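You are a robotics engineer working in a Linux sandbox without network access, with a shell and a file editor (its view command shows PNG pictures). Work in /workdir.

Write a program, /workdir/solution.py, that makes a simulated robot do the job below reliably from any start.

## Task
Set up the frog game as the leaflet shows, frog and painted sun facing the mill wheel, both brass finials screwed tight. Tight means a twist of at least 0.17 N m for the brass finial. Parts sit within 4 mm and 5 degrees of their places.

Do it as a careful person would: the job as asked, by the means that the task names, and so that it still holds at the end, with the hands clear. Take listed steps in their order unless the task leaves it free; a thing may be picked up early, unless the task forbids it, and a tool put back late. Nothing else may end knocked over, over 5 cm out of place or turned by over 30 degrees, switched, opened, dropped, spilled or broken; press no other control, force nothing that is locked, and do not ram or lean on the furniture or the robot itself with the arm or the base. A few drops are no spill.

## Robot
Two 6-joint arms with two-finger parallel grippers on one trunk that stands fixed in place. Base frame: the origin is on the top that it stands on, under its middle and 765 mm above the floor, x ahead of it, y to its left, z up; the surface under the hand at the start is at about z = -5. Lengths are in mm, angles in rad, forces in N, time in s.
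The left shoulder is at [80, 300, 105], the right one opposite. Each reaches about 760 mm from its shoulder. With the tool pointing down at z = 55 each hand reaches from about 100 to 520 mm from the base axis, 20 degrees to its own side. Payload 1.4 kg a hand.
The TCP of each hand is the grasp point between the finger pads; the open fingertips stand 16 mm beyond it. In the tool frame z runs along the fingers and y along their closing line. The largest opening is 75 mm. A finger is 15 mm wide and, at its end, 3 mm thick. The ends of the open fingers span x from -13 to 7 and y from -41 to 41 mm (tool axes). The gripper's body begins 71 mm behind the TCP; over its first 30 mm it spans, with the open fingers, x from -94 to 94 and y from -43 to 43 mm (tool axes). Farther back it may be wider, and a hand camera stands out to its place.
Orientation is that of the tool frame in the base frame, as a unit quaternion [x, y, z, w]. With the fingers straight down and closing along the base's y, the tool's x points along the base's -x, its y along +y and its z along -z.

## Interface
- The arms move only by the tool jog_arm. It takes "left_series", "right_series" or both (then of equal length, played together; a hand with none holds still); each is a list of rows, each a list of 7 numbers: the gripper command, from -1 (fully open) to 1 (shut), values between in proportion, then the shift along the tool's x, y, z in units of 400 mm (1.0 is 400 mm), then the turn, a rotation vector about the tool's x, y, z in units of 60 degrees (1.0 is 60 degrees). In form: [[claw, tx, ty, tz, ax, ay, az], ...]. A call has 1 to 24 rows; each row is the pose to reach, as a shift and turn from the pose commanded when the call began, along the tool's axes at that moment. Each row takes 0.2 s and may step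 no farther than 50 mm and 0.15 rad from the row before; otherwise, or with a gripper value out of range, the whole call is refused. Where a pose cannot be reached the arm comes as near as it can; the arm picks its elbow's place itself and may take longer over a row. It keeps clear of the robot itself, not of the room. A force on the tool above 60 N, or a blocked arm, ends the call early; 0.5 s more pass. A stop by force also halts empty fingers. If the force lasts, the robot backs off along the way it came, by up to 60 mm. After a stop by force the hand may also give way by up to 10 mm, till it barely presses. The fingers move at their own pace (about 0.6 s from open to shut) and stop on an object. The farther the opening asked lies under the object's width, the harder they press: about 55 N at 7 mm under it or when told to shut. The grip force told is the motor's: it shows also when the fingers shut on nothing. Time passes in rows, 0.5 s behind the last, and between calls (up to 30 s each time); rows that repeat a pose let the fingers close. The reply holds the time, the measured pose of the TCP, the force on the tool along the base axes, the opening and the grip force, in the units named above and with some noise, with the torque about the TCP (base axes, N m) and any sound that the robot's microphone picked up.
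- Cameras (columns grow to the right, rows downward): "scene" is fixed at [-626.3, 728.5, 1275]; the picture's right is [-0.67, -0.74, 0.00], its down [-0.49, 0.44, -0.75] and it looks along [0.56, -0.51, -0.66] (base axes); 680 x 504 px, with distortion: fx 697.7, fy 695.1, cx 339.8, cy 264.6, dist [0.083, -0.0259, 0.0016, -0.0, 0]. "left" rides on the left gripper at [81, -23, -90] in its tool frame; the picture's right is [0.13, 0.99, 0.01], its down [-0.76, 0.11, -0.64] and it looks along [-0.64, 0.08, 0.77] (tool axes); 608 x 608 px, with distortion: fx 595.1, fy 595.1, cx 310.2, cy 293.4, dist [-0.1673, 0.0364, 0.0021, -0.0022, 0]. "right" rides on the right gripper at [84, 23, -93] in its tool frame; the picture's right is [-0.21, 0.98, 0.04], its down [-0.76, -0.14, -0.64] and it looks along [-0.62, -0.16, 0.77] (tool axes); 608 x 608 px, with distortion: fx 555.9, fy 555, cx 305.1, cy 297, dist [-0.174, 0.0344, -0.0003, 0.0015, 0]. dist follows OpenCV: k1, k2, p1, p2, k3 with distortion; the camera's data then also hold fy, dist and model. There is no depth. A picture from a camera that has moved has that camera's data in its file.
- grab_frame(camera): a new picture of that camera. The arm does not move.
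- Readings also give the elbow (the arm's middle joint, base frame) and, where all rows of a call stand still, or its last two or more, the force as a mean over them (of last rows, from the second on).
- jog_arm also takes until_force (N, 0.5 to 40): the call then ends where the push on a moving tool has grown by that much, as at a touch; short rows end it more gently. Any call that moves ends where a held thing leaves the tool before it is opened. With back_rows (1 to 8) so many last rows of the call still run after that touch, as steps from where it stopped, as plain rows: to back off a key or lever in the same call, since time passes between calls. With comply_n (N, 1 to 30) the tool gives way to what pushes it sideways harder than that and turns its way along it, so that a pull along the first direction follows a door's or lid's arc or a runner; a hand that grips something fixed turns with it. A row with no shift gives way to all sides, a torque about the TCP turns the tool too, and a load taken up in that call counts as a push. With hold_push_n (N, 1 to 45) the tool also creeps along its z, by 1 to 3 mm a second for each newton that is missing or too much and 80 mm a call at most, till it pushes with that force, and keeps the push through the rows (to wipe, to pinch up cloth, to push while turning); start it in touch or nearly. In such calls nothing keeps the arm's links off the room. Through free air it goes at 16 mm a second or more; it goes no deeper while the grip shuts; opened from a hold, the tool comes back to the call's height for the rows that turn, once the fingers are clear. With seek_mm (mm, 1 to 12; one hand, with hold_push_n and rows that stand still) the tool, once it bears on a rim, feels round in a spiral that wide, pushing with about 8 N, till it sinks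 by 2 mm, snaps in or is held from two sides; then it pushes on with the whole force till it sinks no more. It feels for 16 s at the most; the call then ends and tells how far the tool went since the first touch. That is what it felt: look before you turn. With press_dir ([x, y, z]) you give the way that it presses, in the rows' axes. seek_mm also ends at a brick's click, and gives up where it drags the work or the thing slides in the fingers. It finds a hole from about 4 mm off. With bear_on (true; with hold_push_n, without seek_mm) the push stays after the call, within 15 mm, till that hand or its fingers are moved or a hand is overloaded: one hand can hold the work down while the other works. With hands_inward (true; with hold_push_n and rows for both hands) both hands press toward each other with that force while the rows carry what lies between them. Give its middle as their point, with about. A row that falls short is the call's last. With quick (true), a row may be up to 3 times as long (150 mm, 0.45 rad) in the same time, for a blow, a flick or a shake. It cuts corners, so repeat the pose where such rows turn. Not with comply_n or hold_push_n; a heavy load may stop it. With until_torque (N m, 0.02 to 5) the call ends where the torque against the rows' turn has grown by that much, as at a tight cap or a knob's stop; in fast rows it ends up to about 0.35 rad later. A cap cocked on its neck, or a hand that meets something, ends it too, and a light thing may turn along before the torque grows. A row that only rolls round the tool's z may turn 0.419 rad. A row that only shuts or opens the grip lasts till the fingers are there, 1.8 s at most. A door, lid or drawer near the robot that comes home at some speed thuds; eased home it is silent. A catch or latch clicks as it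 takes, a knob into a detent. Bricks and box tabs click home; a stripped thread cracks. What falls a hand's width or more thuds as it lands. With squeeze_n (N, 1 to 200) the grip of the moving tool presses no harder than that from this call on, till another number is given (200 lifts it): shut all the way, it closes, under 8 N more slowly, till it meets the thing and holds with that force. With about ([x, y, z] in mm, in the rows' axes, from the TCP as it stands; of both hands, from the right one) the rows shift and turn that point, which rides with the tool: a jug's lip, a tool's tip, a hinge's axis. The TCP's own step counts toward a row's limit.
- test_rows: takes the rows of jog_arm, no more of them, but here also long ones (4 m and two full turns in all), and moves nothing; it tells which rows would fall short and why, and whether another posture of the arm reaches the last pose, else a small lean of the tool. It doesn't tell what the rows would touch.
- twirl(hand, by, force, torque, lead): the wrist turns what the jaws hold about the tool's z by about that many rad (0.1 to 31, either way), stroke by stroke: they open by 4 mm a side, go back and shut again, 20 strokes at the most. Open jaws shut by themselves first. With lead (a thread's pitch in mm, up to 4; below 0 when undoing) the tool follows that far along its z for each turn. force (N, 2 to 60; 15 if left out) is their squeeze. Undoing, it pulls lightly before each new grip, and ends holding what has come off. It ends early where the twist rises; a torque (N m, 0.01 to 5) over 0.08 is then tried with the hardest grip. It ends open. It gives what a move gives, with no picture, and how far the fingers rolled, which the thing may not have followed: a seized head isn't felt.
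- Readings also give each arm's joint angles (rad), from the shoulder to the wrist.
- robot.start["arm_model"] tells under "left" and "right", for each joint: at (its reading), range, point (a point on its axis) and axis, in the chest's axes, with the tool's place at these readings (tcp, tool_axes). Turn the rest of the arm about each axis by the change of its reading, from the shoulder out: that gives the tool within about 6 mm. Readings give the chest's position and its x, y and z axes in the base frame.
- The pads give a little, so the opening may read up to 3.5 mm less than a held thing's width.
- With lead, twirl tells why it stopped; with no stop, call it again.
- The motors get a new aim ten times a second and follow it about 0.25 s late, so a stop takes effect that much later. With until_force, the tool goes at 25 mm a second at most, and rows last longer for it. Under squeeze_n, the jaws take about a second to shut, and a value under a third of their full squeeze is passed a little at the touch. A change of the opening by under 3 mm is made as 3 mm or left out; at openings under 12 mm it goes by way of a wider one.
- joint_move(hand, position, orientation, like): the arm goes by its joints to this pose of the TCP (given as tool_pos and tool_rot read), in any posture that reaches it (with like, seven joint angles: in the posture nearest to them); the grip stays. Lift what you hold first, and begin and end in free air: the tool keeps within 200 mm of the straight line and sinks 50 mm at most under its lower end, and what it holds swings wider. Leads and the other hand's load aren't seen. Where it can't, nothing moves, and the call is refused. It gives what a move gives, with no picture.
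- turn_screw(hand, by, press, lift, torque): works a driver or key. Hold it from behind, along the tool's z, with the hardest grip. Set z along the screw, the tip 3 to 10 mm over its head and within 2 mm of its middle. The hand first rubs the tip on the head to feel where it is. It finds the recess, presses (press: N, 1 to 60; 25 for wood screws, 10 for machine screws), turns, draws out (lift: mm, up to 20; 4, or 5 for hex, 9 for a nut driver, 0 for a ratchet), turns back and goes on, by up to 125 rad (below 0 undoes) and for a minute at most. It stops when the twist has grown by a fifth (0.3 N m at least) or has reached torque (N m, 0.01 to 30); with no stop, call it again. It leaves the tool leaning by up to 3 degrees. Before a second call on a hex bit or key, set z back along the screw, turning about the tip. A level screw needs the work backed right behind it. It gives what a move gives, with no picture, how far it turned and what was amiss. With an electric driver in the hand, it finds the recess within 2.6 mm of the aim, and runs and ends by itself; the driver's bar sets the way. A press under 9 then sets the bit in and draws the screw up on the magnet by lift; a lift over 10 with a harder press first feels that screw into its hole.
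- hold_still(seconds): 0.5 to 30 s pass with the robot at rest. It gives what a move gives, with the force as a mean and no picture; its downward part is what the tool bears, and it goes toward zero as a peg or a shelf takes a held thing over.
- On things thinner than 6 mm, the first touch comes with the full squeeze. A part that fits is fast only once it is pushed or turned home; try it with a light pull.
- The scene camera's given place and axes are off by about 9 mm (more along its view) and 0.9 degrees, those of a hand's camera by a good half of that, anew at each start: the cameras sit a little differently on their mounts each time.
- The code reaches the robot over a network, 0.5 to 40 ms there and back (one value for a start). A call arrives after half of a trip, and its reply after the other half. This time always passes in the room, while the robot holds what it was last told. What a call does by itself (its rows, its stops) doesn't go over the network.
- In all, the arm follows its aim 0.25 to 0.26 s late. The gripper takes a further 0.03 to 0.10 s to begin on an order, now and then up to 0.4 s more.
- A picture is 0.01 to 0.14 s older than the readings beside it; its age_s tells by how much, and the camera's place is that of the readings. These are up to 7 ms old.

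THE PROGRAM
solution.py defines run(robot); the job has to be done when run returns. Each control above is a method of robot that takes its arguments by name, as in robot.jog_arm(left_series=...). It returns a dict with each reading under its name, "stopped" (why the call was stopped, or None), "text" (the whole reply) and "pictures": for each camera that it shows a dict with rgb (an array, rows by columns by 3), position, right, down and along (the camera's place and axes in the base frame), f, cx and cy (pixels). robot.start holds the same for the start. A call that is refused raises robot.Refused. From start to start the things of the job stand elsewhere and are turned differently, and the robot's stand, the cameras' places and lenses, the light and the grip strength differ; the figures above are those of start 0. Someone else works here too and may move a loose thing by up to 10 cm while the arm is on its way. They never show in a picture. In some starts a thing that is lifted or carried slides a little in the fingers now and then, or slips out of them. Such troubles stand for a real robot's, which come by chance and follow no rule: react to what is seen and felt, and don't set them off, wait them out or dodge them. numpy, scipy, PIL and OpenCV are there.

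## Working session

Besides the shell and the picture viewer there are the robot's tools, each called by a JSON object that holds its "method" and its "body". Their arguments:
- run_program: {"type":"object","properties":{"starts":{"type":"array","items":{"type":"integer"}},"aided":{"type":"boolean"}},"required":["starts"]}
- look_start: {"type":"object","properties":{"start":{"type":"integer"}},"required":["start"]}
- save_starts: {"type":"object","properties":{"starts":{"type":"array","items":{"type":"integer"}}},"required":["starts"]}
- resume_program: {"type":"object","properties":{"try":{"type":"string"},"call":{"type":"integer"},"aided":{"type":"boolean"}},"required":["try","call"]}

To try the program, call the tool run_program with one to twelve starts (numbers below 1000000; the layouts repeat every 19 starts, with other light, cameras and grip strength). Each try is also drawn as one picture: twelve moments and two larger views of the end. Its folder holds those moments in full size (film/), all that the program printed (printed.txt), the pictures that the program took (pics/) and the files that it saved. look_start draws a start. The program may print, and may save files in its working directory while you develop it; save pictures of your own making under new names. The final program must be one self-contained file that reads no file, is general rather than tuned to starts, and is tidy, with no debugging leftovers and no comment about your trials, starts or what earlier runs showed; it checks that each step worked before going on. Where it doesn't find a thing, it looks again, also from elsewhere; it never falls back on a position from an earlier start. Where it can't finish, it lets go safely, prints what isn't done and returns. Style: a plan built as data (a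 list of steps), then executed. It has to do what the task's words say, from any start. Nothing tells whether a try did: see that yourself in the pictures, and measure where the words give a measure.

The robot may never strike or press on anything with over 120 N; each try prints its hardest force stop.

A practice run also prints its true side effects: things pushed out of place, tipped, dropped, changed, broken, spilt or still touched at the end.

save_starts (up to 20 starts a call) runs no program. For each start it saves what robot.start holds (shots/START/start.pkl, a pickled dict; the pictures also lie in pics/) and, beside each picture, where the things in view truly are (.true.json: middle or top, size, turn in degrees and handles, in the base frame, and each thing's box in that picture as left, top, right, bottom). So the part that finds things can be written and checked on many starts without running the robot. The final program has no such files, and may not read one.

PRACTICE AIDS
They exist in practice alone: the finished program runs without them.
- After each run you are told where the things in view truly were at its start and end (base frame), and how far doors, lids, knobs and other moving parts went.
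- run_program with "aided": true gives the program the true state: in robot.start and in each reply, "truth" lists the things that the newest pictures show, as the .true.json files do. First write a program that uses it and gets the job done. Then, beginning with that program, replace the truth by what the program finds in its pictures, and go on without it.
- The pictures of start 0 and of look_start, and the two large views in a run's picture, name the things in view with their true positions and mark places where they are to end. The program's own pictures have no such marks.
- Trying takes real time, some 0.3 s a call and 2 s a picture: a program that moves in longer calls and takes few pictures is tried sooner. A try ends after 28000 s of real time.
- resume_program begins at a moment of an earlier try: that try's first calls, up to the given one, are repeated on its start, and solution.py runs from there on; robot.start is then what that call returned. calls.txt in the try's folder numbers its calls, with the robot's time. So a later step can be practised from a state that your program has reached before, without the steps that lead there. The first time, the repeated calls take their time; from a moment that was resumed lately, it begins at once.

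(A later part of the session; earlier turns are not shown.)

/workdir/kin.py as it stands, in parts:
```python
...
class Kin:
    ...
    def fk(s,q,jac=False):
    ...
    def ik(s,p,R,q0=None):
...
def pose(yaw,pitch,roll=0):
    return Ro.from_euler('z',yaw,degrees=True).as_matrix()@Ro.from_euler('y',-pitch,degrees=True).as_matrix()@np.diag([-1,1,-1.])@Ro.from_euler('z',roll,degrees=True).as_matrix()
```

```bash
cd /workdir; cat > tr.py <<'E'
import json,sys
for s in sys.argv[1:]:
    T={}
    for c in ('scene','left','right'):
        for t in json.load(open(f'shots/{s}/pics/000_{c}.true.json'))['things']:
            T[(t['name'],tuple(t['centre']))]=t
    print(s,'; '.join('%s(%d,%d,%d y%d t%d)'%(t['name'].split()[-1],*t['centre'],t.get('yaw',0),t.get('tilt',0)) for k,t in sorted(T.items())))
E
python3 tr.py 0 19 38 1 20 3 22
cat > solution.py <<'E'
import numpy as np, time, pickle
from scipy.spatial.transform import Rotation as Ro
def camrel(r,h):
    p=r['pictures'][h]
    Rt=Ro.from_quat(r[h+'_tool_rot']).as_matrix(); t=np.array(r[h+'_tool_pos'])
    Rc=np.array([p['right'],p['down'],p['along']]).T
    return Rt.T@Rc, Rt.T@(p['position']-t)
E
cat kin.py >> solution.py
cat >> solution.py <<'E'
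def run(robot):
    s=robot.start
    K={h:Kin(s['arm_model'][h]) for h in('left','right')}
    log=[]
    def go(h,p,R):
        q,e=K[h].ik(np.array(p,float),R,[0,.4,1.3,1,1.57,0])
        if e>0.5:
            print('unreach',p,e); return False
        t=time.time()
        try:
            r=robot.joint_move(hand=h,position=[float(a) for a in p],orientation=[float(a) for a in Ro.from_matrix(R).as_quat()])
        except robot.Refused as e:
            print('refused',e); return False
        print('jm',time.time()-t,np.round(p,1),r['time_s'],r[h+'_tool_pos'],r[h+'_wrist_force'],np.degrees((Ro.from_quat(r[h+'_tool_rot'])*Ro.from_matrix(R).inv()).as_rotvec()).round(2),r['stopped'])
        t=time.time()
        r=robot.grab_frame(camera=h)
        log.append(r)
        print('gf',len(log),time.time()-t,list(r['pictures']))
        return True
    def look(h,target,dist,yaw,pitch,roll=0):
        Rc,tc=camrel(s,h)
        R=pose(yaw,pitch,roll)
        c=np.array(target)-dist*(R@Rc)[:,2]
        return go(h,c-R@tc,R)
    h='right'
    go(h,[250,-500,220],pose(-30,25))
    look(h,[660,-400,130],450,-10,35)
    look(h,[680,-330,170],240,-10,35)
    look(h,[660,-470,170],240,-10,35)
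    look(h,[630,-470,80],240,-10,20)
    look(h,[640,-330,80],240,-10,20)
    look(h,[431,-191,57],400,10,10)
    look(h,[431,-191,57],260,10,0)
    look(h,[431,-191,57],200,10,-10)
    go(h,[250,-400,220],pose(-30,25))
    look(h,[357,-474,5],400,-30,10)
    look(h,[357,-474,5],260,-30,0)
    go(h,[250,-300,240],pose(0,25))
    look(h,[300,60,60],330,70,25)
    h='left'
    go(h,[300,300,240],pose(0,25))
    look(h,[300,170,70],300,-90,40)
    look(h,[300,60,60],300,-50,20)
    pickle.dump(log,open('log.pkl','wb'))
E
```

```text
0 bridge(198,-594,10 y-136 t90); bridge(337,-570,12 y53 t90); finial(231,-364,20 y125 t0); finial(513,-435,20 y106 t0); frog(258,-418,38 y92 t0); board(357,-474,11 y-88 t0); cabinet(431,-191,26 y-88 t0); post(227,-6,73 y91 t0); post(367,3,73 y94 t0); fork(358,-420,29 y8 t0); fork(364,-384,30 y-88 t0); wheel(502,-530,20 y-81 t11); fence(289,118,59 y-86 t0); fence(293,58,59 y-86 t0); panel(295,172,70 y-171 t2); bottle(527,358,102 y55 t0)
19 bridge(197,-594,10 y-135 t92); bridge(337,-570,12 y53 t90); finial(231,-364,20 y125 t0); finial(513,-435,20 y106 t0); frog(258,-418,38 y92 t0); board(357,-474,11 y-88 t0); cabinet(431,-191,26 y-88 t0); post(227,-6,73 y90 t0); post(367,3,73 y94 t0); fork(358,-420,29 y8 t0); fork(364,-384,30 y-88 t0); wheel(502,-530,20 y-81 t11); fence(289,118,59 y-86 t0); fence(293,58,59 y-86 t0); panel(295,172,70 y-171 t2); bottle(527,358,102 y55 t0)
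38 bridge(202,-594,9 y-137 t84); bridge(337,-570,12 y53 t90); finial(231,-364,20 y125 t0); finial(513,-435,20 y106 t0); frog(258,-418,38 y92 t0); board(357,-474,11 y-88 t0); cabinet(431,-191,26 y-88 t0); post(228,-6,73 y91 t0); post(367,3,73 y94 t0); fork(358,-420,29 y8 t0); fork(364,-384,30 y-88 t0); wheel(505,-529,20 y-81 t0); fence(289,118,59 y-86 t0); fence(293,58,59 y-86 t0); panel(295,172,70 y-171 t2); bottle(527,358,102 y55 t0)
1 bridge(214,-658,17 y60 t90); bridge(476,-636,17 y-3 t90); finial(358,-570,25 y-170 t0); finial(407,-501,25 y26 t0); frog(513,-569,42 y-38 t0); capper(387,438,185 y0 t0); cabinet(439,-249,31 y-98 t0); post(267,-34,78 y88 t0); post(407,-38,78 y88 t0); fork(367,-517,35 y180 t0); fork(380,-435,34 y88 t0); wheel(345,-660,25 y146 t0); fence(338,24,64 y-92 t0); fence(340,84,64 y-92 t0); panel(342,144,77 y178 t0); bottle(567,286,107 y-26 t0)
20 bridge(214,-658,17 y60 t90); bridge(476,-636,17 y-3 t90); finial(358,-570,25 y-170 t0); finial(407,-501,25 y26 t0); frog(513,-569,42 y-38 t0); capper(387,438,185 y0 t0); cabinet(439,-249,31 y-98 t0); post(267,-34,78 y88 t0); post(407,-38,78 y88 t0); fork(367,-517,35 y180 t0); fork(380,-435,34 y88 t0); wheel(345,-660,25 y146 t0); fence(338,24,64 y-92 t0); fence(340,84,64 y-92 t0); panel(342,144,77 y178 t0); bottle(567,286,107 y-26 t0)
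3 bridge(123,-645,13 y53 t90); bridge(223,-541,31 y68 t4); finial(284,-691,21 y-104 t0); finial(490,-569,10 y83 t92); frog(206,-457,30 y46 t0); capper(414,371,181 y-6 t0); board(287,-606,13 y-96 t0); cabinet(400,-336,27 y-96 t0); post(272,-115,75 y-171 t0); post(412,-106,75 y94 t0); fork(275,-563,30 y-74 t0); fork(306,-518,31 y-96 t0); wheel(419,-655,21 y159 t11); fence(334,9,61 y-86 t0); fence(338,-50,61 y-86 t0); panel(330,69,74 y4 t0)
22 bridge(122,-641,13 y61 t90); bridge(223,-542,31 y68 t4); finial(284,-691,21 y-104 t0); finial(484,-580,10 y91 t92); frog(206,-457,30 y46 t0); bell(413,356,262 y0 t0); capper(414,371,181 y-6 t0); board(287,-606,13 y-96 t0); cabinet(400,-336,27 y-96 t0); post(272,-115,75 y-172 t0); post(412,-106,75 y94 t0); fork(306,-518,31 y-96 t0); wheel(419,-655,21 y159 t11); fence(334,9,61 y-86 t0); fence(338,-50,61 y-86 t0); panel(330,69,74 y4 t0)
```

{"method": "run_program", "body": {"starts": [0]}}

```text
start 0: the program ran to its end; ended at 16 s after 26 calls; force stops 0; side effects: none; picture: runs/005_start0/film.png
truly, at the start (base frame, mm): frog game cabinet middle [431.0, -191.0, 26.0], turned -88.0 degrees; grooved post middle [227.0, -6.0, 73.0], turned 91.0 degrees; side fence middle [289.0, 118.0, 59.0], turned -86.0 degrees; mill fork middle [364.0, -384.0, 30.0], turned -88.0 degrees; arched bridge middle [198.0, -594.0, 10.0], turned -136.0 degrees; grooved post middle [367.0, 3.0, 73.0], turned 94.0 degrees; side fence middle [293.0, 58.0, 59.0], turned -86.0 degrees; mill fork middle [358.0, -420.0, 29.0], turned 8.0 degrees; arched bridge middle [337.0, -570.0, 12.0], turned 53.0 degrees; sun panel middle [295.0, 172.0, 70.0], turned -171.0 degrees; mill wheel middle [502.0, -530.0, 20.0], turned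 -81.0 degrees; brass frog middle [258.0, -418.0, 38.0], turned 92.0 degrees; brass finial middle [513.0, -435.0, 20.0], turned 106.0 degrees; brass finial middle [231.0, -364.0, 20.0], turned 125.0 degrees; unsealed sauce bottle middle [527.0, 358.0, 102.0], turned 55.0 degrees; frog board middle [357.0, -474.0, 11.0], turned -88.0 degrees
truly, at the end (base frame, mm): frog game cabinet middle [431.0, -191.0, 26.0], turned -88.0 degrees; grooved post middle [227.0, -6.0, 73.0], turned 91.0 degrees; side fence middle [289.0, 118.0, 59.0], turned -86.0 degrees; mill fork middle [364.0, -384.0, 30.0], turned -88.0 degrees; grooved post middle [367.0, 3.0, 73.0], turned 94.0 degrees; side fence middle [293.0, 58.0, 59.0], turned -86.0 degrees; mill fork middle [358.0, -420.0, 29.0], turned 8.0 degrees; arched bridge middle [337.0, -570.0, 12.0], turned 53.0 degrees; sun panel middle [295.0, 172.0, 70.0], turned -171.0 degrees; brass frog middle [258.0, -418.0, 38.0], turned 92.0 degrees; brass finial middle [231.0, -364.0, 20.0], turned 125.0 degrees; fence board middle [291.0, 88.0, 14.0], turned -86.0 degrees; capper bell middle [347.0, 496.0, 260.0], slid to -0.0 (shut 0.0, open 20.0); unsealed sauce bottle middle [527.0, 358.0, 102.0], turned 55.0 degrees; crown capper middle [347.0, 511.0, 180.0], turned 2.0 degrees; bread roll middle [614.0, 211.0, 26.0]
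truly, parts that move: capper bell slides from 0 (shut) to 20 (open) mm: -0 at the start, -0 to -0 on the way, -0 at the end
jm 0.8216192722320557 [ 250 -500  220] 1.0 [249.8, -501.6, 219.9] [-2.0, 1.3, -2.5] [-0.47 -0.21  0.24] None
gf 1 1.3718039989471436 ['right']
jm 1.0759437084197998 [ 368.4 -298.6  225.1] 2.3 [368.7, -298.5, 225.0] [-3.3, -1.4, -3.2] [ 0.08 -0.17  0.17] None
gf 2 0.7073113918304443 ['right']
jm 1.328226089477539 [ 578.7 -296.6  207.7] 3.9 [578.9, -295.7, 205.0] [-3.9, 0.1, -3.5] [-0.17 -0.04 -0.16] None
gf 3 0.7060179710388184 ['right']
jm 0.8297970294952393 [ 558.7 -436.6  207.7] 4.9 [557.9, -442.4, 205.0] [-7.4, 1.4, -3.9] [-0.32  0.45 -0.7 ] None
gf 4 0.59515380859375 ['right']
unreach [ 541.81494699 -438.89016643  143.69969903] 20.55829168012417
jm 0.7639627456665039 [ 551.8 -298.9  143.7] 5.9 [553.2, -293.0, 142.5] [8.6, 0.5, 2.0] [ 0.61 -0.06  0.55] None
gf 5 1.0489590167999268 ['right']
unreach [ 228.08202321 -185.00562541  239.53521789] 25.947436612227705
jm 1.0935025215148926 [ 351.7 -186.2  163.8] 7.2 [352.0, -186.6, 162.2] [6.6, 2.2, 2.5] [-0.15  0.45  0.1 ] None
gf 6 0.7418084144592285 ['right']
unreach [ 400.94478228 -187.2925812   123.73196635] 46.54373590619923
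jm 1.108048439025879 [ 250 -400  220] 8.5 [250.5, -401.4, 220.1] [1.9, -0.5, 1.3] [-0.13  0.16 -0.31] None
gf 7 0.6707451343536377 ['right']
jm 0.715172290802002 [ 205.4 -339.   187.5] 9.4 [206.9, -339.1, 188.6] [-2.1, -1.7, -2.7] [-0.04 -0.32  0.21] None
gf 8 0.6977059841156006 ['right']
jm 0.93099045753479 [ 299.3 -419.3  111.8] 10.6 [299.4, -418.9, 110.6] [-3.0, 2.9, -2.9] [-0.3  0.2  0.2] None
gf 9 0.7117502689361572 ['right']
jm 0.9221973419189453 [ 250 -300  240] 11.7 [250.0, -298.9, 240.4] [0.3, 0.2, 1.1] [ 0.42 -0.29  0.21] None
gf 10 0.9795801639556885 ['right']
jm 1.20210862159729 [211.3 -96.3 154.5] 13.1 [211.7, -96.2, 155.7] [1.6, 0.2, 1.7] [ 0.29 -0.12 -0.38] None
gf 11 0.852271556854248 ['right']
jm 1.0157160758972168 [300 300 240] 14.3 [298.1, 299.1, 247.2] [0.5, 0.3, 4.2] [ 0.05 -0.41 -0.22] None
gf 12 0.7953040599822998 ['left']
unreach [298.72425054 343.63459656 104.59716519] 12.127121241837349
jm 1.0207133293151855 [201.7 175.1 151.9] 15.6 [201.6, 173.2, 152.7] [0.6, -2.8, 2.4] [-0.17  0.05  0.64] None
gf 13 0.7605135440826416 ['left']
```

```bash
cd /workdir; ls runs/005_start0 runs/005_start0/pics; cat > mont.py <<'E'
import cv2,sys,glob,numpy as np
# mont.py out cols scale files...
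out,cols,sc=sys.argv[1],int(sys.argv[2]),float(sys.argv[3])
ims=[]
for f in sys.argv[4:]:
    im=cv2.imread(f); 
    im=cv2.resize(im,None,fx=sc,fy=sc,interpolation=cv2.INTER_CUBIC if sc>1 else cv2.INTER_AREA)
    cv2.putText(im,f.split('/')[-1][:-4],(3,12),0,0.45,(255,255,0),1); ims.append(im)
H=max(i.shape[0] for i in ims);W=max(i.shape[1] for i in ims)
ims=[cv2.copyMakeBorder(i,0,H-i.shape[0],0,W-i.shape[1],0) for i in ims]
while len(ims)%cols: ims.append(ims[0]*0)
cv2.imwrite(out,np.vstack([np.hstack(ims[i:i+cols]) for i in range(0,len(ims),cols)]))
E
P=runs/005_start0/pics; F=($(ls $P/*.png | grep -v 000_)); python3 mont.py v/a.png 2 1.5 ${F[@]:1:4}; python3 mont.py v/b.png 3 1 ${F[@]:5:1} ${F[@]:7:2} ${F[@]:10:3}
```

```text
runs/005_start0:
calls.txt
film
film.png
log.pkl
pics
printed.txt
solution.py

runs/005_start0/pics:
000_left.json
000_left.png
000_right.json
000_right.png
000_scene.json
000_scene.png
002_right.json
002_right.png
004_right.json
004_right.png
006_right.json
006_right.png
008_right.json
008_right.png
011_right.json
011_right.png
013_right.json
013_right.png
015_right.json
015_right.png
017_right.json
017_right.png
019_right.json
019_right.png
022_right.json
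022_right.png
024_right.json
024_right.png
026_left.json
026_left.png
028_left.json
028_left.png
```

View /workdir/v/a.png

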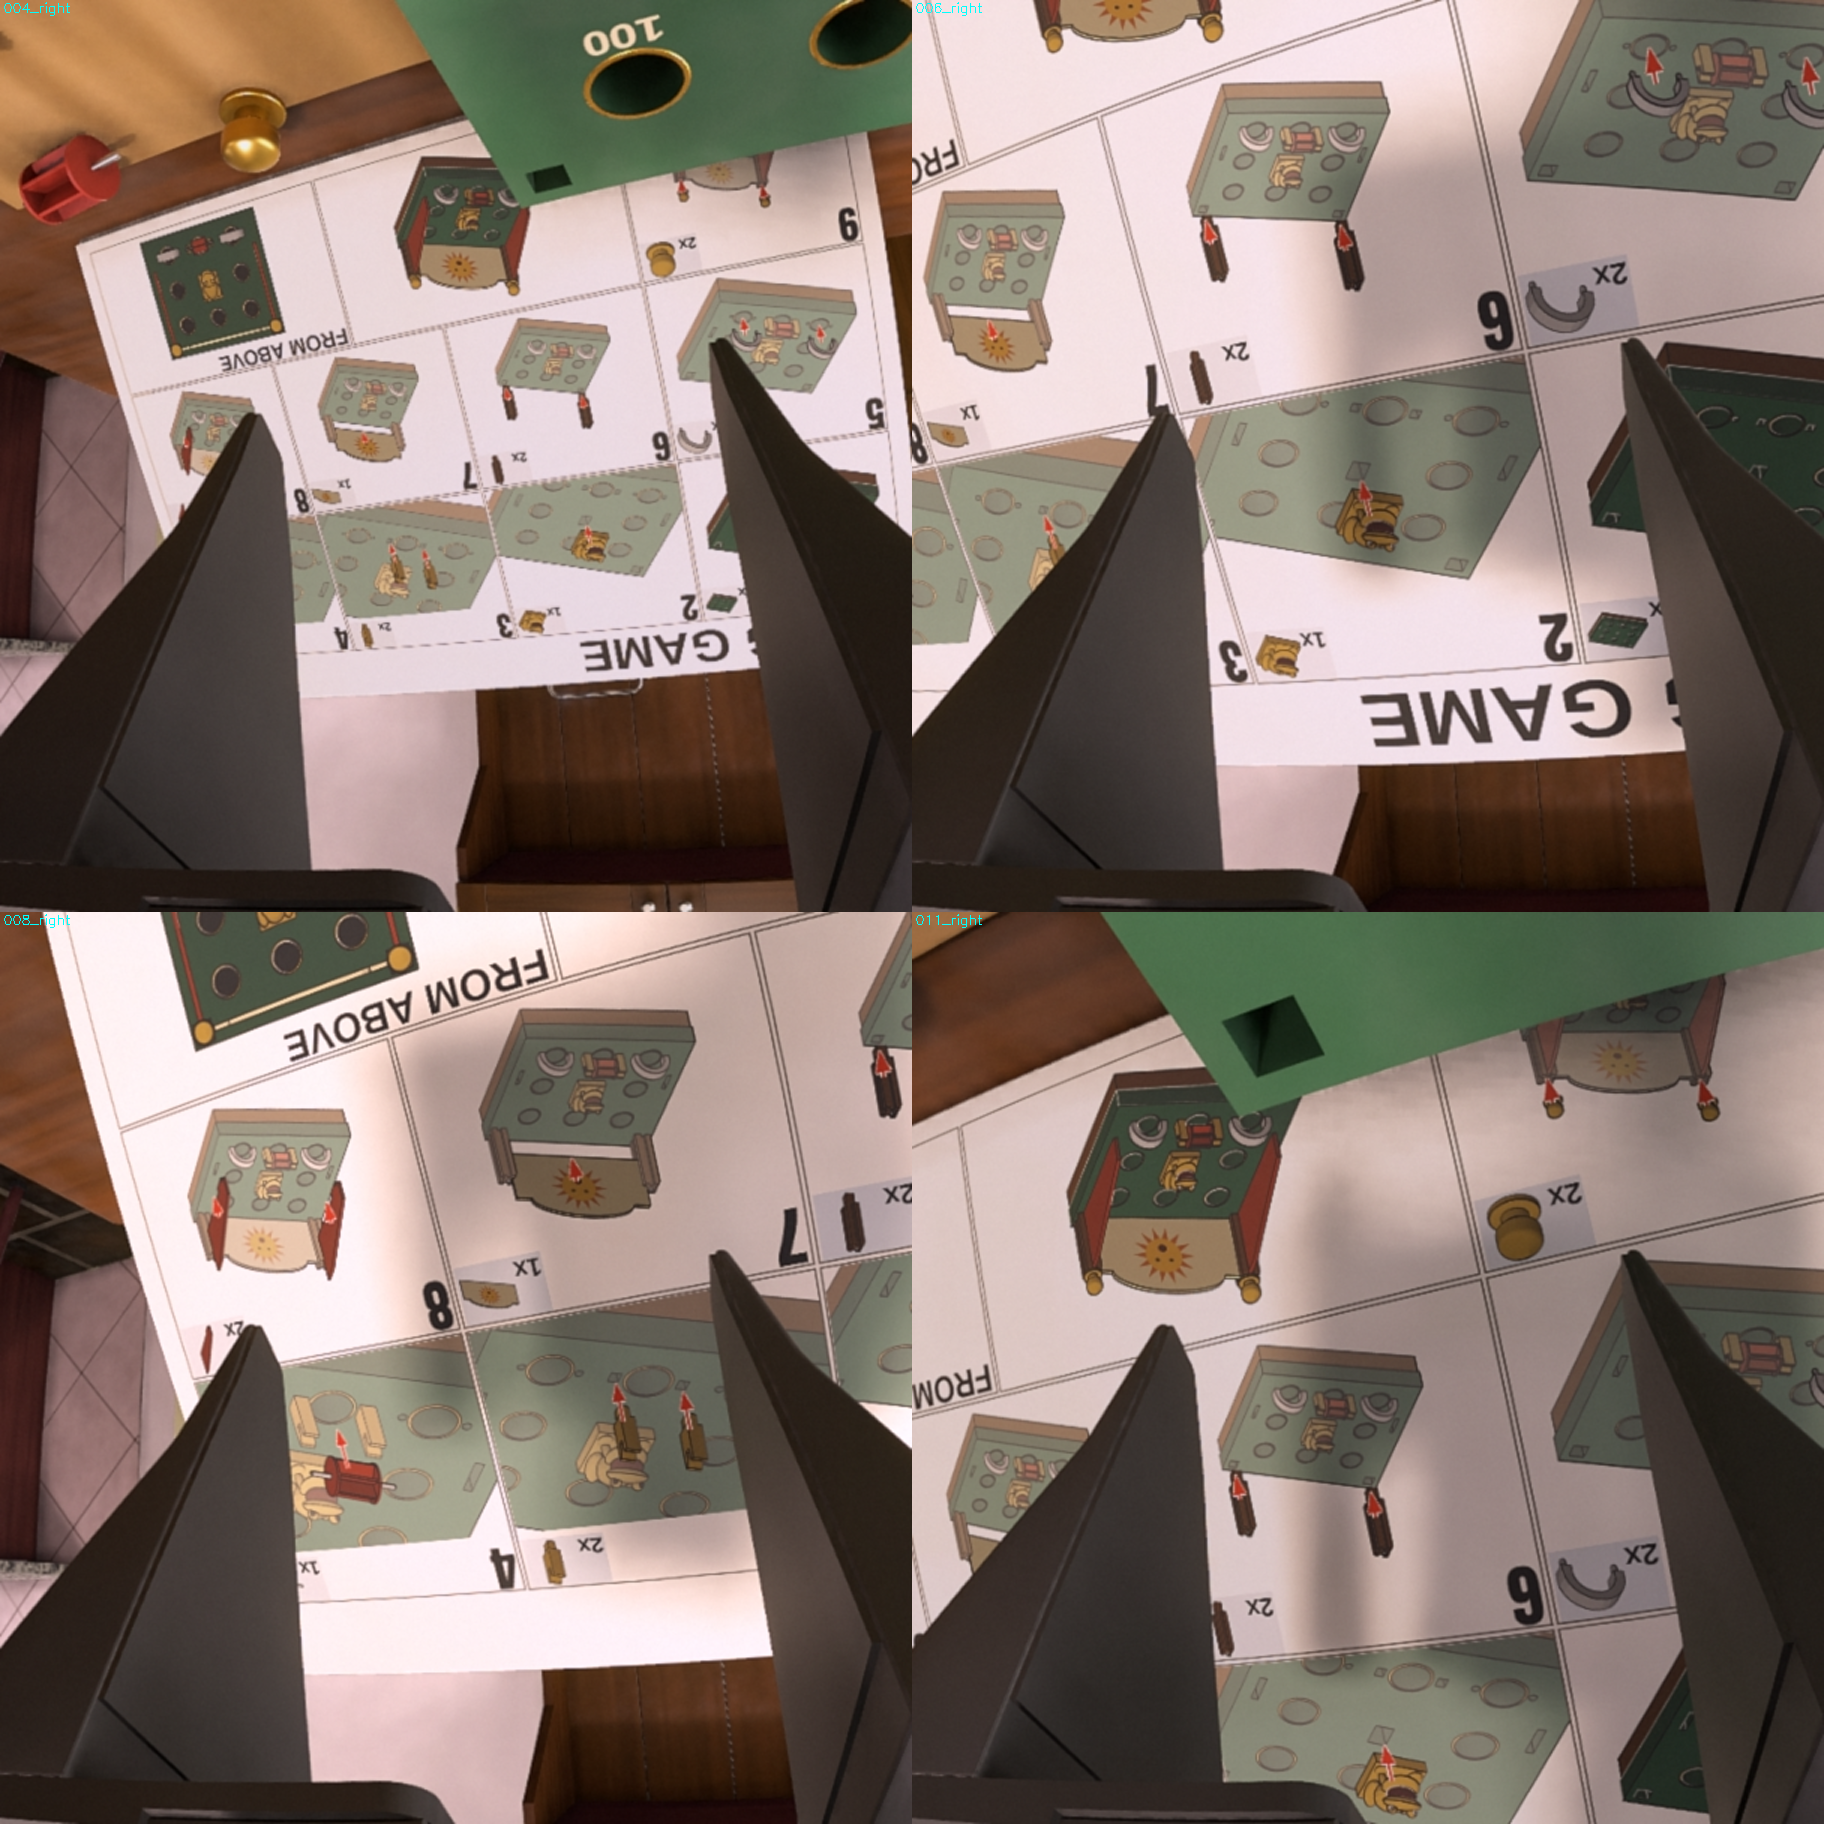

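View /workdir/v/b.png

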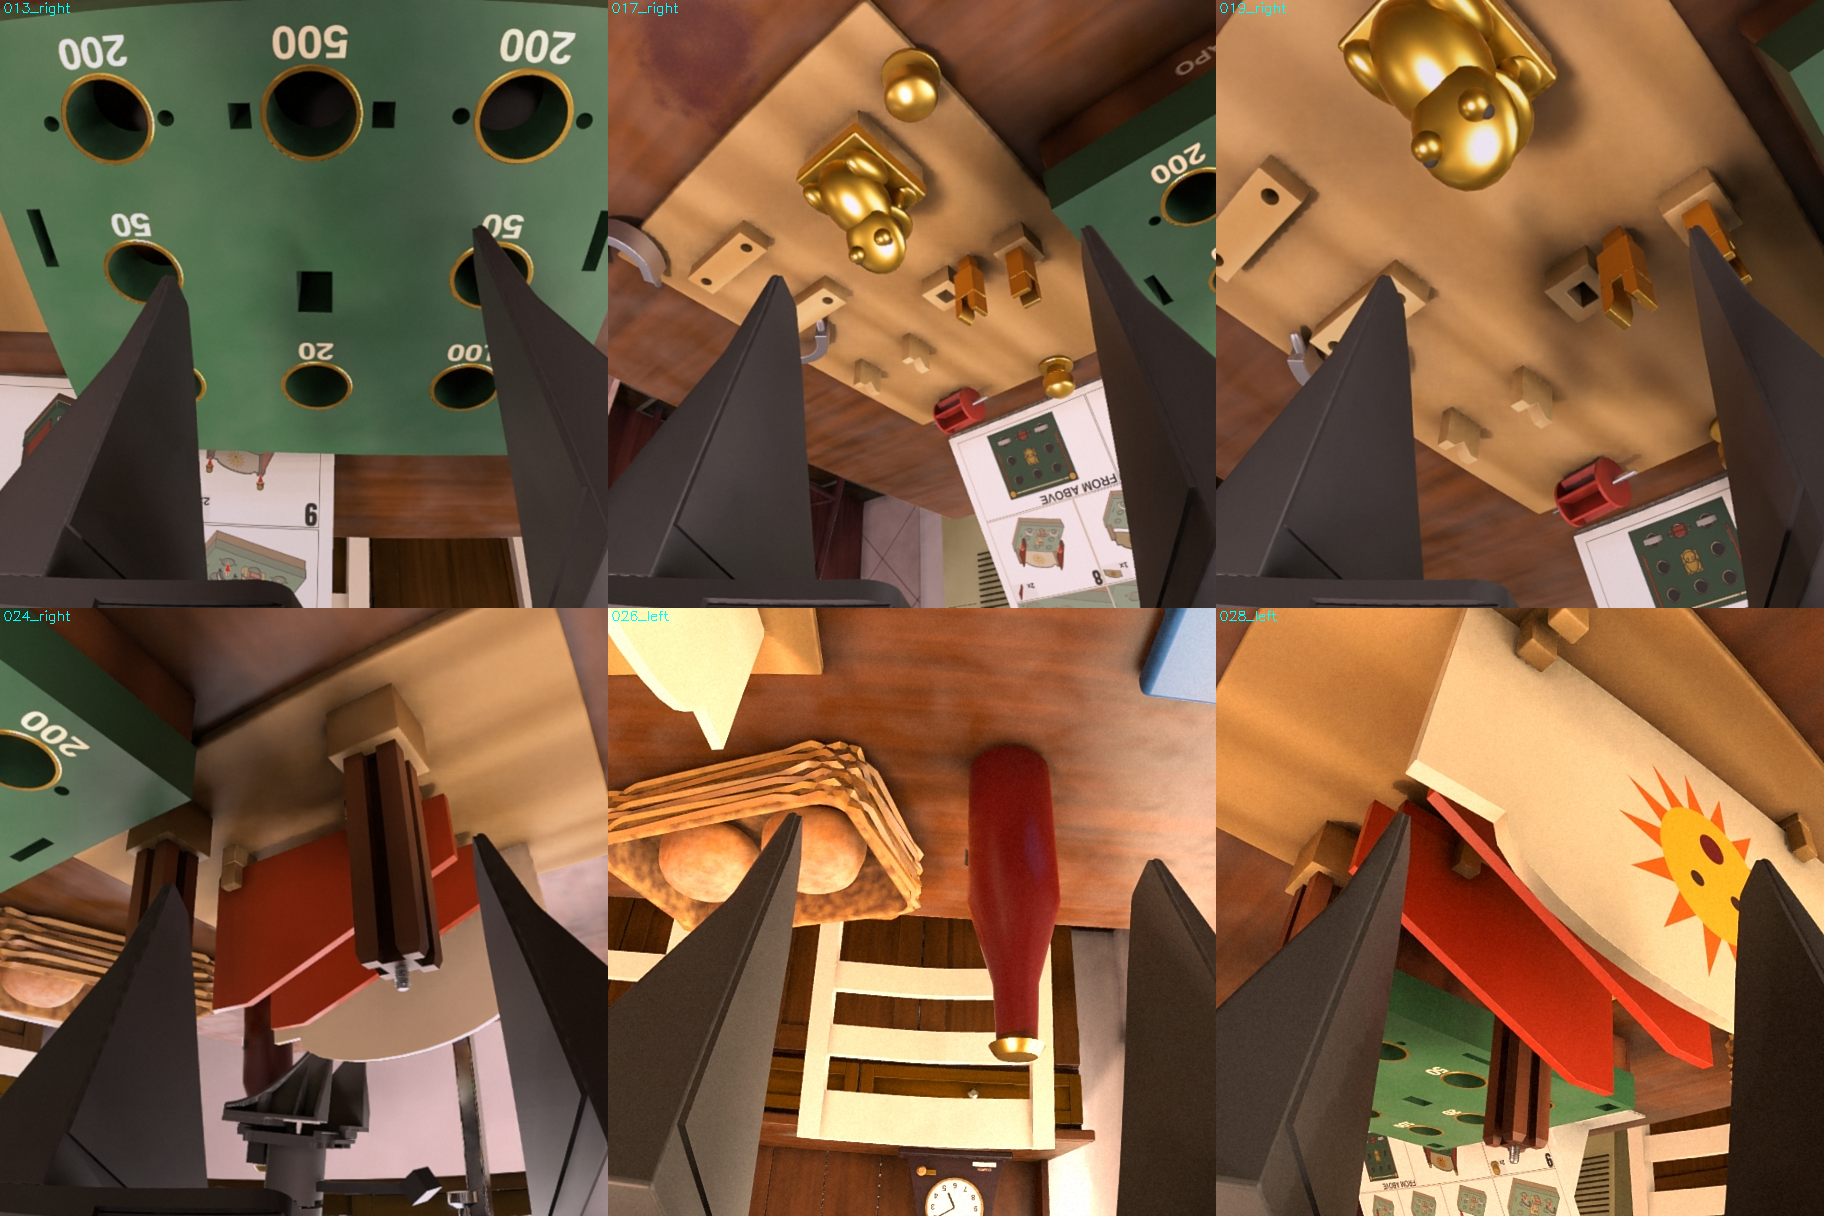

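```bash
cd /workdir; cat > exhead.py <<'E'
import numpy as np, time, pickle
from scipy.spatial.transform import Rotation as Ro
def camrel(r,h):
    p=r['pictures'][h]
    Rt=Ro.from_quat(r[h+'_tool_rot']).as_matrix(); t=np.array(r[h+'_tool_pos'])
    Rc=np.array([p['right'],p['down'],p['along']]).T
    return Rt.T@Rc, Rt.T@(p['position']-t)
class Ex:
    def __init__(s,robot):
        s.r=robot; s.s=robot.start; s.K={h:Kin(s.s['arm_model'][h]) for h in('left','right')}; s.log=[]
        s.T={}
        for t in s.s.get('truth',[]): s.T.setdefault(t['name'],[]).append(t)
    def ok(s,h,p,R):
        q,e=s.K[h].ik(np.array(p,float),R,[0,.4,1.3,1,1.57,0]); return e<0.5 and (np.abs(q[:,None]-s.K[h].rng).min()>0.03)
    def go(s,h,p,R,cam=None):
        if not s.ok(h,p,R):
            print('unreach',p); return False
        try:
            r=s.r.joint_move(hand=h,position=[float(a) for a in p],orientation=[float(a) for a in Ro.from_matrix(R).as_quat()])
        except s.r.Refused as e:
            print('refused',e); return False
        if r['stopped']: print('STOP',r['stopped'])
        if cam: s.pic(cam)
        return True
    def pic(s,cam):
        r=s.r.grab_frame(camera=cam); s.log.append(r); return r
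    def lookpose(s,h,target,dist,R):
        Rc,tc=camrel(s.s,h)
        return np.array(target)-dist*(R@Rc)[:,2]-R@tc
    def save(s): pickle.dump([s.s]+s.log,open('log.pkl','wb'))
E
cat kin.py exhead.py > solution.py; cat >> solution.py <<'E'
def run(robot):
    X=Ex(robot); sc=robot.start['pictures']['scene']
    h='left'
    X.go(h,[330,300,260],pose(0,30))
    a=sc['along']; c=sc['position']+a*480
    # tool z across the view
    for name,ax in (('x',0),('y',1)):
      for sg in (1,-1):
        best=None
        for ang in range(0,360,10):
            z=np.cos(np.radians(ang))*sc['right']+np.sin(np.radians(ang))*sc['down']
            v=sg*a
            R=np.array([v,np.cross(z,v),z]).T if ax==0 else np.array([np.cross(v,z),v,z]).T
            R=Ro.from_matrix(R).as_matrix()
            p=c+R@np.array([20,0,90])
            if X.ok(h,p,R) and p[2]>300:
                sc_=z[0]
                if best is None or sc_>best[0]: best=(sc_,p,R)
        print(name,sg,best)
        if best:
            X.go(h,best[1],best[2],'scene')
            robot.jog_arm(left_series=[[1,0,0,0,0,0,0]]); X.pic('scene'); X.pic('left')
            robot.jog_arm(left_series=[[-1,0,0,0,0,0,0]])
    X.save()
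E
```

```text
(no output)
```

{"method": "run_program", "body": {"starts": [17], "aided": true}}

```text
start 17: the program ran to its end; ended at 10 s after 16 calls; force stops 0; side effects: none; picture: runs/006_start17/film.png
truly, at the start (base frame, mm): frog game cabinet middle [427.0, -287.0, 26.0], turned -93.0 degrees; grooved post middle [275.0, -32.0, 73.0], turned -12.0 degrees; side fence middle [369.0, 71.0, 59.0], turned -102.0 degrees; mill fork middle [349.0, -467.0, 30.0], turned -103.0 degrees; arched bridge middle [153.0, -640.0, 9.0], turned -116.0 degrees; grooved post middle [412.0, -62.0, 73.0], turned 78.0 degrees; side fence middle [356.0, 12.0, 59.0], turned -102.0 degrees; mill fork middle [335.0, -504.0, 29.0], turned -74.0 degrees; arched bridge middle [483.0, -533.0, 12.0], turned -154.0 degrees; sun panel middle [382.0, 129.0, 72.0], turned -12.0 degrees; mill wheel middle [417.0, -649.0, 20.0], turned -164.0 degrees; brass frog middle [225.0, -431.0, 37.0], turned 175.0 degrees; brass finial middle [422.0, -486.0, 20.0], turned -129.0 degrees; brass finial middle [377.0, -545.0, 20.0], turned 16.0 degrees; crown capper middle [426.0, 425.0, 180.0], turned -4.0 degrees; capper bell middle [425.0, 410.0, 260.0], slid to -0.0 (shut 0.0, open 20.0)
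truly, at the end (base frame, mm): frog game cabinet middle [427.0, -287.0, 26.0], turned -93.0 degrees; grooved post middle [275.0, -32.0, 73.0], turned -12.0 degrees; mill fork middle [349.0, -467.0, 30.0], turned -103.0 degrees; arched bridge middle [153.0, -640.0, 9.0], turned -116.0 degrees; grooved post middle [412.0, -62.0, 73.0], turned 78.0 degrees; side fence middle [356.0, 12.0, 59.0], turned -102.0 degrees; mill fork middle [335.0, -504.0, 29.0], turned -74.0 degrees; arched bridge middle [483.0, -533.0, 12.0], turned -154.0 degrees; sun panel middle [382.0, 129.0, 72.0], turned -12.0 degrees; mill wheel middle [417.0, -649.0, 20.0], turned -164.0 degrees; brass frog middle [225.0, -431.0, 37.0], turned 175.0 degrees; brass finial middle [422.0, -486.0, 20.0], turned -129.0 degrees; brass finial middle [377.0, -545.0, 20.0], turned 16.0 degrees; capper bell middle [425.0, 410.0, 260.0], slid to -0.0 (shut 0.0, open 20.0); frog board middle [334.0, -556.0, 11.0], turned -94.0 degrees; crown capper middle [426.0, 425.0, 180.0], turned -4.0 degrees
truly, parts that move: capper bell slides from 0 (shut) to 20 (open) mm: -0 at the start, -0 to -0 on the way, -0 at the end
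x 1 (np.float64(0.930999306576756), array([274.58940713, 184.76677206, 486.15210741]), array([[ 0.36182676, -0.04841212,  0.93098747],
       [-0.605196  ,  0.74740956,  0.27407436],
       [-0.70909745, -0.66259733,  0.24113396]]))
refused it found no way there; nothing moved
x -1 None
y 1 (np.float64(0.930999306576756), array([268.32111423, 181.92250103, 513.58600299]), array([[ 0.04841212,  0.36182676,  0.93098747],
       [-0.74740956, -0.605196  ,  0.27407436],
       [ 0.66259733, -0.70909745,  0.24113396]]))
refused it found no way there; nothing moved
y -1 (np.float64(0.9252596040681836), array([269.11633043, 200.48827361, 498.14606221]), array([[ 0.11398548, -0.36182491,  0.92525134],
       [ 0.78364386,  0.60519983,  0.14012663],
       [-0.61066326,  0.70909513,  0.35252586]]))
refused it found no way there; nothing moved
```

```bash
cd /workdir; cat >> exhead.py <<'E'
    def init(s):
        s.cmd={h:(np.array(s.s[h+'_tool_pos']),Ro.from_quat(s.s[h+'_tool_rot']).as_matrix()) for h in('left','right')}
        s.q={h:np.array(s.s[h+'_joint angles'])[[0,1,3,4,5,6]] for h in s.cmd}; s.claw={'left':-1,'right':-1}
    def rows(s,h,poses,**kw):
        r=None
        while poses:
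            p0,R0=s.cmd[h]; ch=poses[:18]; poses=poses[18:]
            rows=[[s.claw[h]]+[float(a) for a in np.r_[R0.T@(p-p0)/400,Ro.from_matrix(R0.T@R).as_rotvec()/np.radians(60)]] for p,R in ch]
            r=s.r.jog_arm(**{h+'_series':rows},**kw); s.cmd[h]=ch[-1]
            for l in r['text'].split('\n'):
                if 'reach' in l or 'stop' in l: print('   !',l)
        return r
    def jgo(s,h,p,R,cam=None,seed=None):
        K=s.K[h]
        q,e=K.ik(np.array(p,float),R,[0,.4,1.3,1,1.57,0] if seed is None else seed)
        if e>0.5: print('unreach',p); return
        q0=s.q[h]; P=[K.fk(q0+(q-q0)*u) for u in np.linspace(0,1,200)]
        out=[];last=s.cmd[h]
        for i,(pp,RR) in enumerate(P):
            if np.linalg.norm(pp-last[0])>38 or Ro.from_matrix(last[1].T@RR).magnitude()>0.12 or i==199:
                out.append((pp,RR)); last=(pp,RR)
        r=s.rows(h,out); s.q[h]=q
        if cam: s.pic(cam)
        return r
    def lin(s,h,p,R=None,step=30,**kw):
        p0,R0=s.cmd[h]; R=R0 if R is None else R; p=np.array(p,float)
        w=Ro.from_matrix(R0.T@R).as_rotvec()
        n=int(max(np.linalg.norm(p-p0)/step,np.linalg.norm(w)/0.12))+1
        r=s.rows(h,[(p0+(p-p0)*i/n,R0@Ro.from_rotvec(w*i/n).as_matrix()) for i in range(1,n+1)],**kw)
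        s.q[h]=s.K[h].ik(p,R,s.q[h])[0]
        return r
    def grip(s,h,c,**kw):
        s.claw[h]=c; return s.rows(h,[s.cmd[h]],**kw)
E
cat kin.py exhead.py > solution.py; cat >> solution.py <<'E'
def run(robot):
    X=Ex(robot); X.init(); sc=robot.start['pictures']['scene']
    h='left'
    X.jgo(h,[300,250,200],pose(0,20))
    X.jgo(h,[300,200,350],pose(0,60))
    a=sc['along']; c=sc['position']+a*520
    for name,ax in (('x',0),('y',1)):
      for sg in (1,-1):
        best=None
        for ang in range(0,360,10):
            z=np.cos(np.radians(ang))*sc['right']+np.sin(np.radians(ang))*sc['down']
            v=sg*a
            R=np.array([v,np.cross(z,v),z]).T if ax==0 else np.array([np.cross(v,z),v,z]).T
            R=Ro.from_matrix(R).as_matrix()
            p=c+R@np.array([20,0,90])
            if X.ok(h,p,R) and p[2]>250:
                sc_=z[0]
                if best is None or sc_>best[0]: best=(sc_,p,R)
        if best:
            r=X.jgo(h,best[1],best[2],'scene'); print(best[1],r['left_tool_pos'])
            X.grip(h,1); X.pic('scene'); X.pic('left')
            X.grip(h,-1)
    X.save()
E
```

```text
(no output)
```

{"method": "run_program", "body": {"starts": [17], "aided": true}}

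```text
start 17: the program ran to its end; ended at 23 s after 21 calls; force stops 0; side effects: none; picture: runs/007_start17/film.png
truly, at the start (base frame, mm): frog game cabinet middle [427.0, -287.0, 26.0], turned -93.0 degrees; grooved post middle [275.0, -32.0, 73.0], turned -12.0 degrees; side fence middle [369.0, 71.0, 59.0], turned -102.0 degrees; mill fork middle [349.0, -467.0, 30.0], turned -103.0 degrees; arched bridge middle [153.0, -640.0, 9.0], turned -116.0 degrees; grooved post middle [412.0, -62.0, 73.0], turned 78.0 degrees; side fence middle [356.0, 12.0, 59.0], turned -102.0 degrees; mill fork middle [335.0, -504.0, 29.0], turned -74.0 degrees; arched bridge middle [483.0, -533.0, 12.0], turned -154.0 degrees; sun panel middle [382.0, 129.0, 72.0], turned -12.0 degrees; mill wheel middle [417.0, -649.0, 20.0], turned -164.0 degrees; brass frog middle [225.0, -431.0, 37.0], turned 175.0 degrees; brass finial middle [422.0, -486.0, 20.0], turned -129.0 degrees; brass finial middle [377.0, -545.0, 20.0], turned 16.0 degrees; crown capper middle [426.0, 425.0, 180.0], turned -4.0 degrees; capper bell middle [425.0, 410.0, 260.0], slid to -0.0 (shut 0.0, open 20.0)
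truly, at the end (base frame, mm): frog game cabinet middle [427.0, -287.0, 26.0], turned -93.0 degrees; grooved post middle [275.0, -32.0, 73.0], turned -12.0 degrees; side fence middle [369.0, 71.0, 59.0], turned -102.0 degrees; mill fork middle [349.0, -467.0, 30.0], turned -103.0 degrees; arched bridge middle [153.0, -640.0, 9.0], turned -116.0 degrees; grooved post middle [412.0, -62.0, 73.0], turned 78.0 degrees; side fence middle [356.0, 12.0, 59.0], turned -102.0 degrees; mill fork middle [335.0, -504.0, 29.0], turned -74.0 degrees; arched bridge middle [483.0, -533.0, 12.0], turned -154.0 degrees; sun panel middle [382.0, 129.0, 72.0], turned -12.0 degrees; mill wheel middle [417.0, -649.0, 20.0], turned -164.0 degrees; brass frog middle [225.0, -431.0, 37.0], turned 175.0 degrees; brass finial middle [422.0, -486.0, 20.0], turned -129.0 degrees; brass finial middle [377.0, -545.0, 20.0], turned 16.0 degrees; frog board middle [334.0, -556.0, 11.0], turned -94.0 degrees; capper bell middle [425.0, 410.0, 260.0], slid to -0.0 (shut 0.0, open 20.0)
truly, parts that move: capper bell slides from 0 (shut) to 20 (open) mm: -0 at the start, -0 to -0 on the way, -0 at the end; capper lever turns from -80 (shut) to 20 (open) degrees: -80 at the start, -80 to -80 on the way, -80 at the end
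[289.06140713 160.55877206 457.78810741] [288.6, 163.3, 460.0]
[282.79311423 157.71450103 485.22200299] [282.2, 157.1, 485.6]
[283.58833043 176.28027361 469.78206221] [283.9, 177.4, 468.1]
```

```bash
cd /workdir; cat > cam.py <<'E'
import numpy as np, cv2, pickle
from scipy.spatial.transform import Rotation as Ro
np.set_printoptions(precision=2,suppress=True,linewidth=200)
def KD(p): return np.array([[p['f'],0,p['cx']],[0,p['fy'],p['cy']],[0,0,1]]),np.array(p['dist'],float)
def RT(p):
    R=np.array([p['right'],p['down'],p['along']]).T
    return Ro.from_matrix(R).as_matrix(),np.array(p['position'],float)
def projc(p,X):
    x=X[...,0]/X[...,2];y=X[...,1]/X[...,2];k1,k2,p1,p2,k3=p['dist'];r=x*x+y*y;g=1+r*(k1+r*(k2+r*k3))
    return np.stack([p['f']*(x*g+2*p1*x*y+p2*(r+2*x*x))+p['cx'],p['fy']*(y*g+p1*(r+2*y*y)+2*p2*x*y)+p['cy']],-1)
def proj(p,X,rt=None):
    R,t=rt or RT(p); return projc(p,(np.array(X,float)-t)@R)
def rays(p,uv):
    K,D=KD(p); n=cv2.undistortPointsIter(np.array(uv,float).reshape(-1,1,2),K,D,None,None,(3,40,1e-9)).reshape(-1,2)
    return np.c_[n,np.ones(len(n))]
def onplane(p,uv,z,rt=None):
    R,t=rt or RT(p); d=rays(p,uv)@R.T
    return t+d*((z-t[2])/d[:,2])[:,None]
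def ortho(p,o,ex,ey,xr,yr,s,rt=None,grid=20):
    xs=np.arange(xr[0],xr[1],1/s);ys=np.arange(yr[0],yr[1],1/s)
    X=np.array(o)+xs[None,:,None]*np.array(ex)+ys[:,None,None]*np.array(ey)
    uv=proj(p,X,rt).astype(np.float32)
    im=cv2.remap(np.ascontiguousarray(p['rgb'][...,::-1]),uv[...,0],uv[...,1],cv2.INTER_CUBIC)
    if grid:
        ov=im.copy()
        for g in range(-600,600,grid):
            a=int(round((g-xr[0])*s)); b=int(round((g-yr[0])*s))
            cv2.line(ov,(a,0),(a,9999),(255,255,0),1); cv2.line(ov,(0,b),(9999,b),(255,255,0),1)
        im=cv2.addWeighted(im,.7,ov,.3,0)
        for g in range(-600,600,grid):
            a=int(round((g-xr[0])*s)); b=int(round((g-yr[0])*s))
            cv2.putText(im,str(g),(a+1,10),0,.35,(0,255,255),1); cv2.putText(im,str(g),(1,b-1),0,.35,(0,255,255),1)
    return im
E
python3 - <<'E'
from cam import *
L=pickle.load(open('runs/007_start17/log.pkl','rb'))[1:]
ims=[]
for i,r in enumerate(L):
    if 'scene' not in r['pictures']: continue
    p=r['pictures']['scene']; R=Ro.from_quat(r['left_tool_rot']).as_matrix(); t=np.array(r['left_tool_pos'])
    ex=R[:,1] if i<3 else R[:,0]
    im=ortho(p,t,ex,R[:,2],(-160,160),(-290,40),2)
    ims.append((255*(im/255.)**.6).astype(np.uint8))
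cv2.imwrite('v/a.png',np.vstack([np.hstack(ims[0::2]),np.hstack(ims[1::2])]))
E
```

```text
Traceback (most recent call last):
  File "<stdin>", line 6, in <module>
KeyError: 'left_tool_rot'
```

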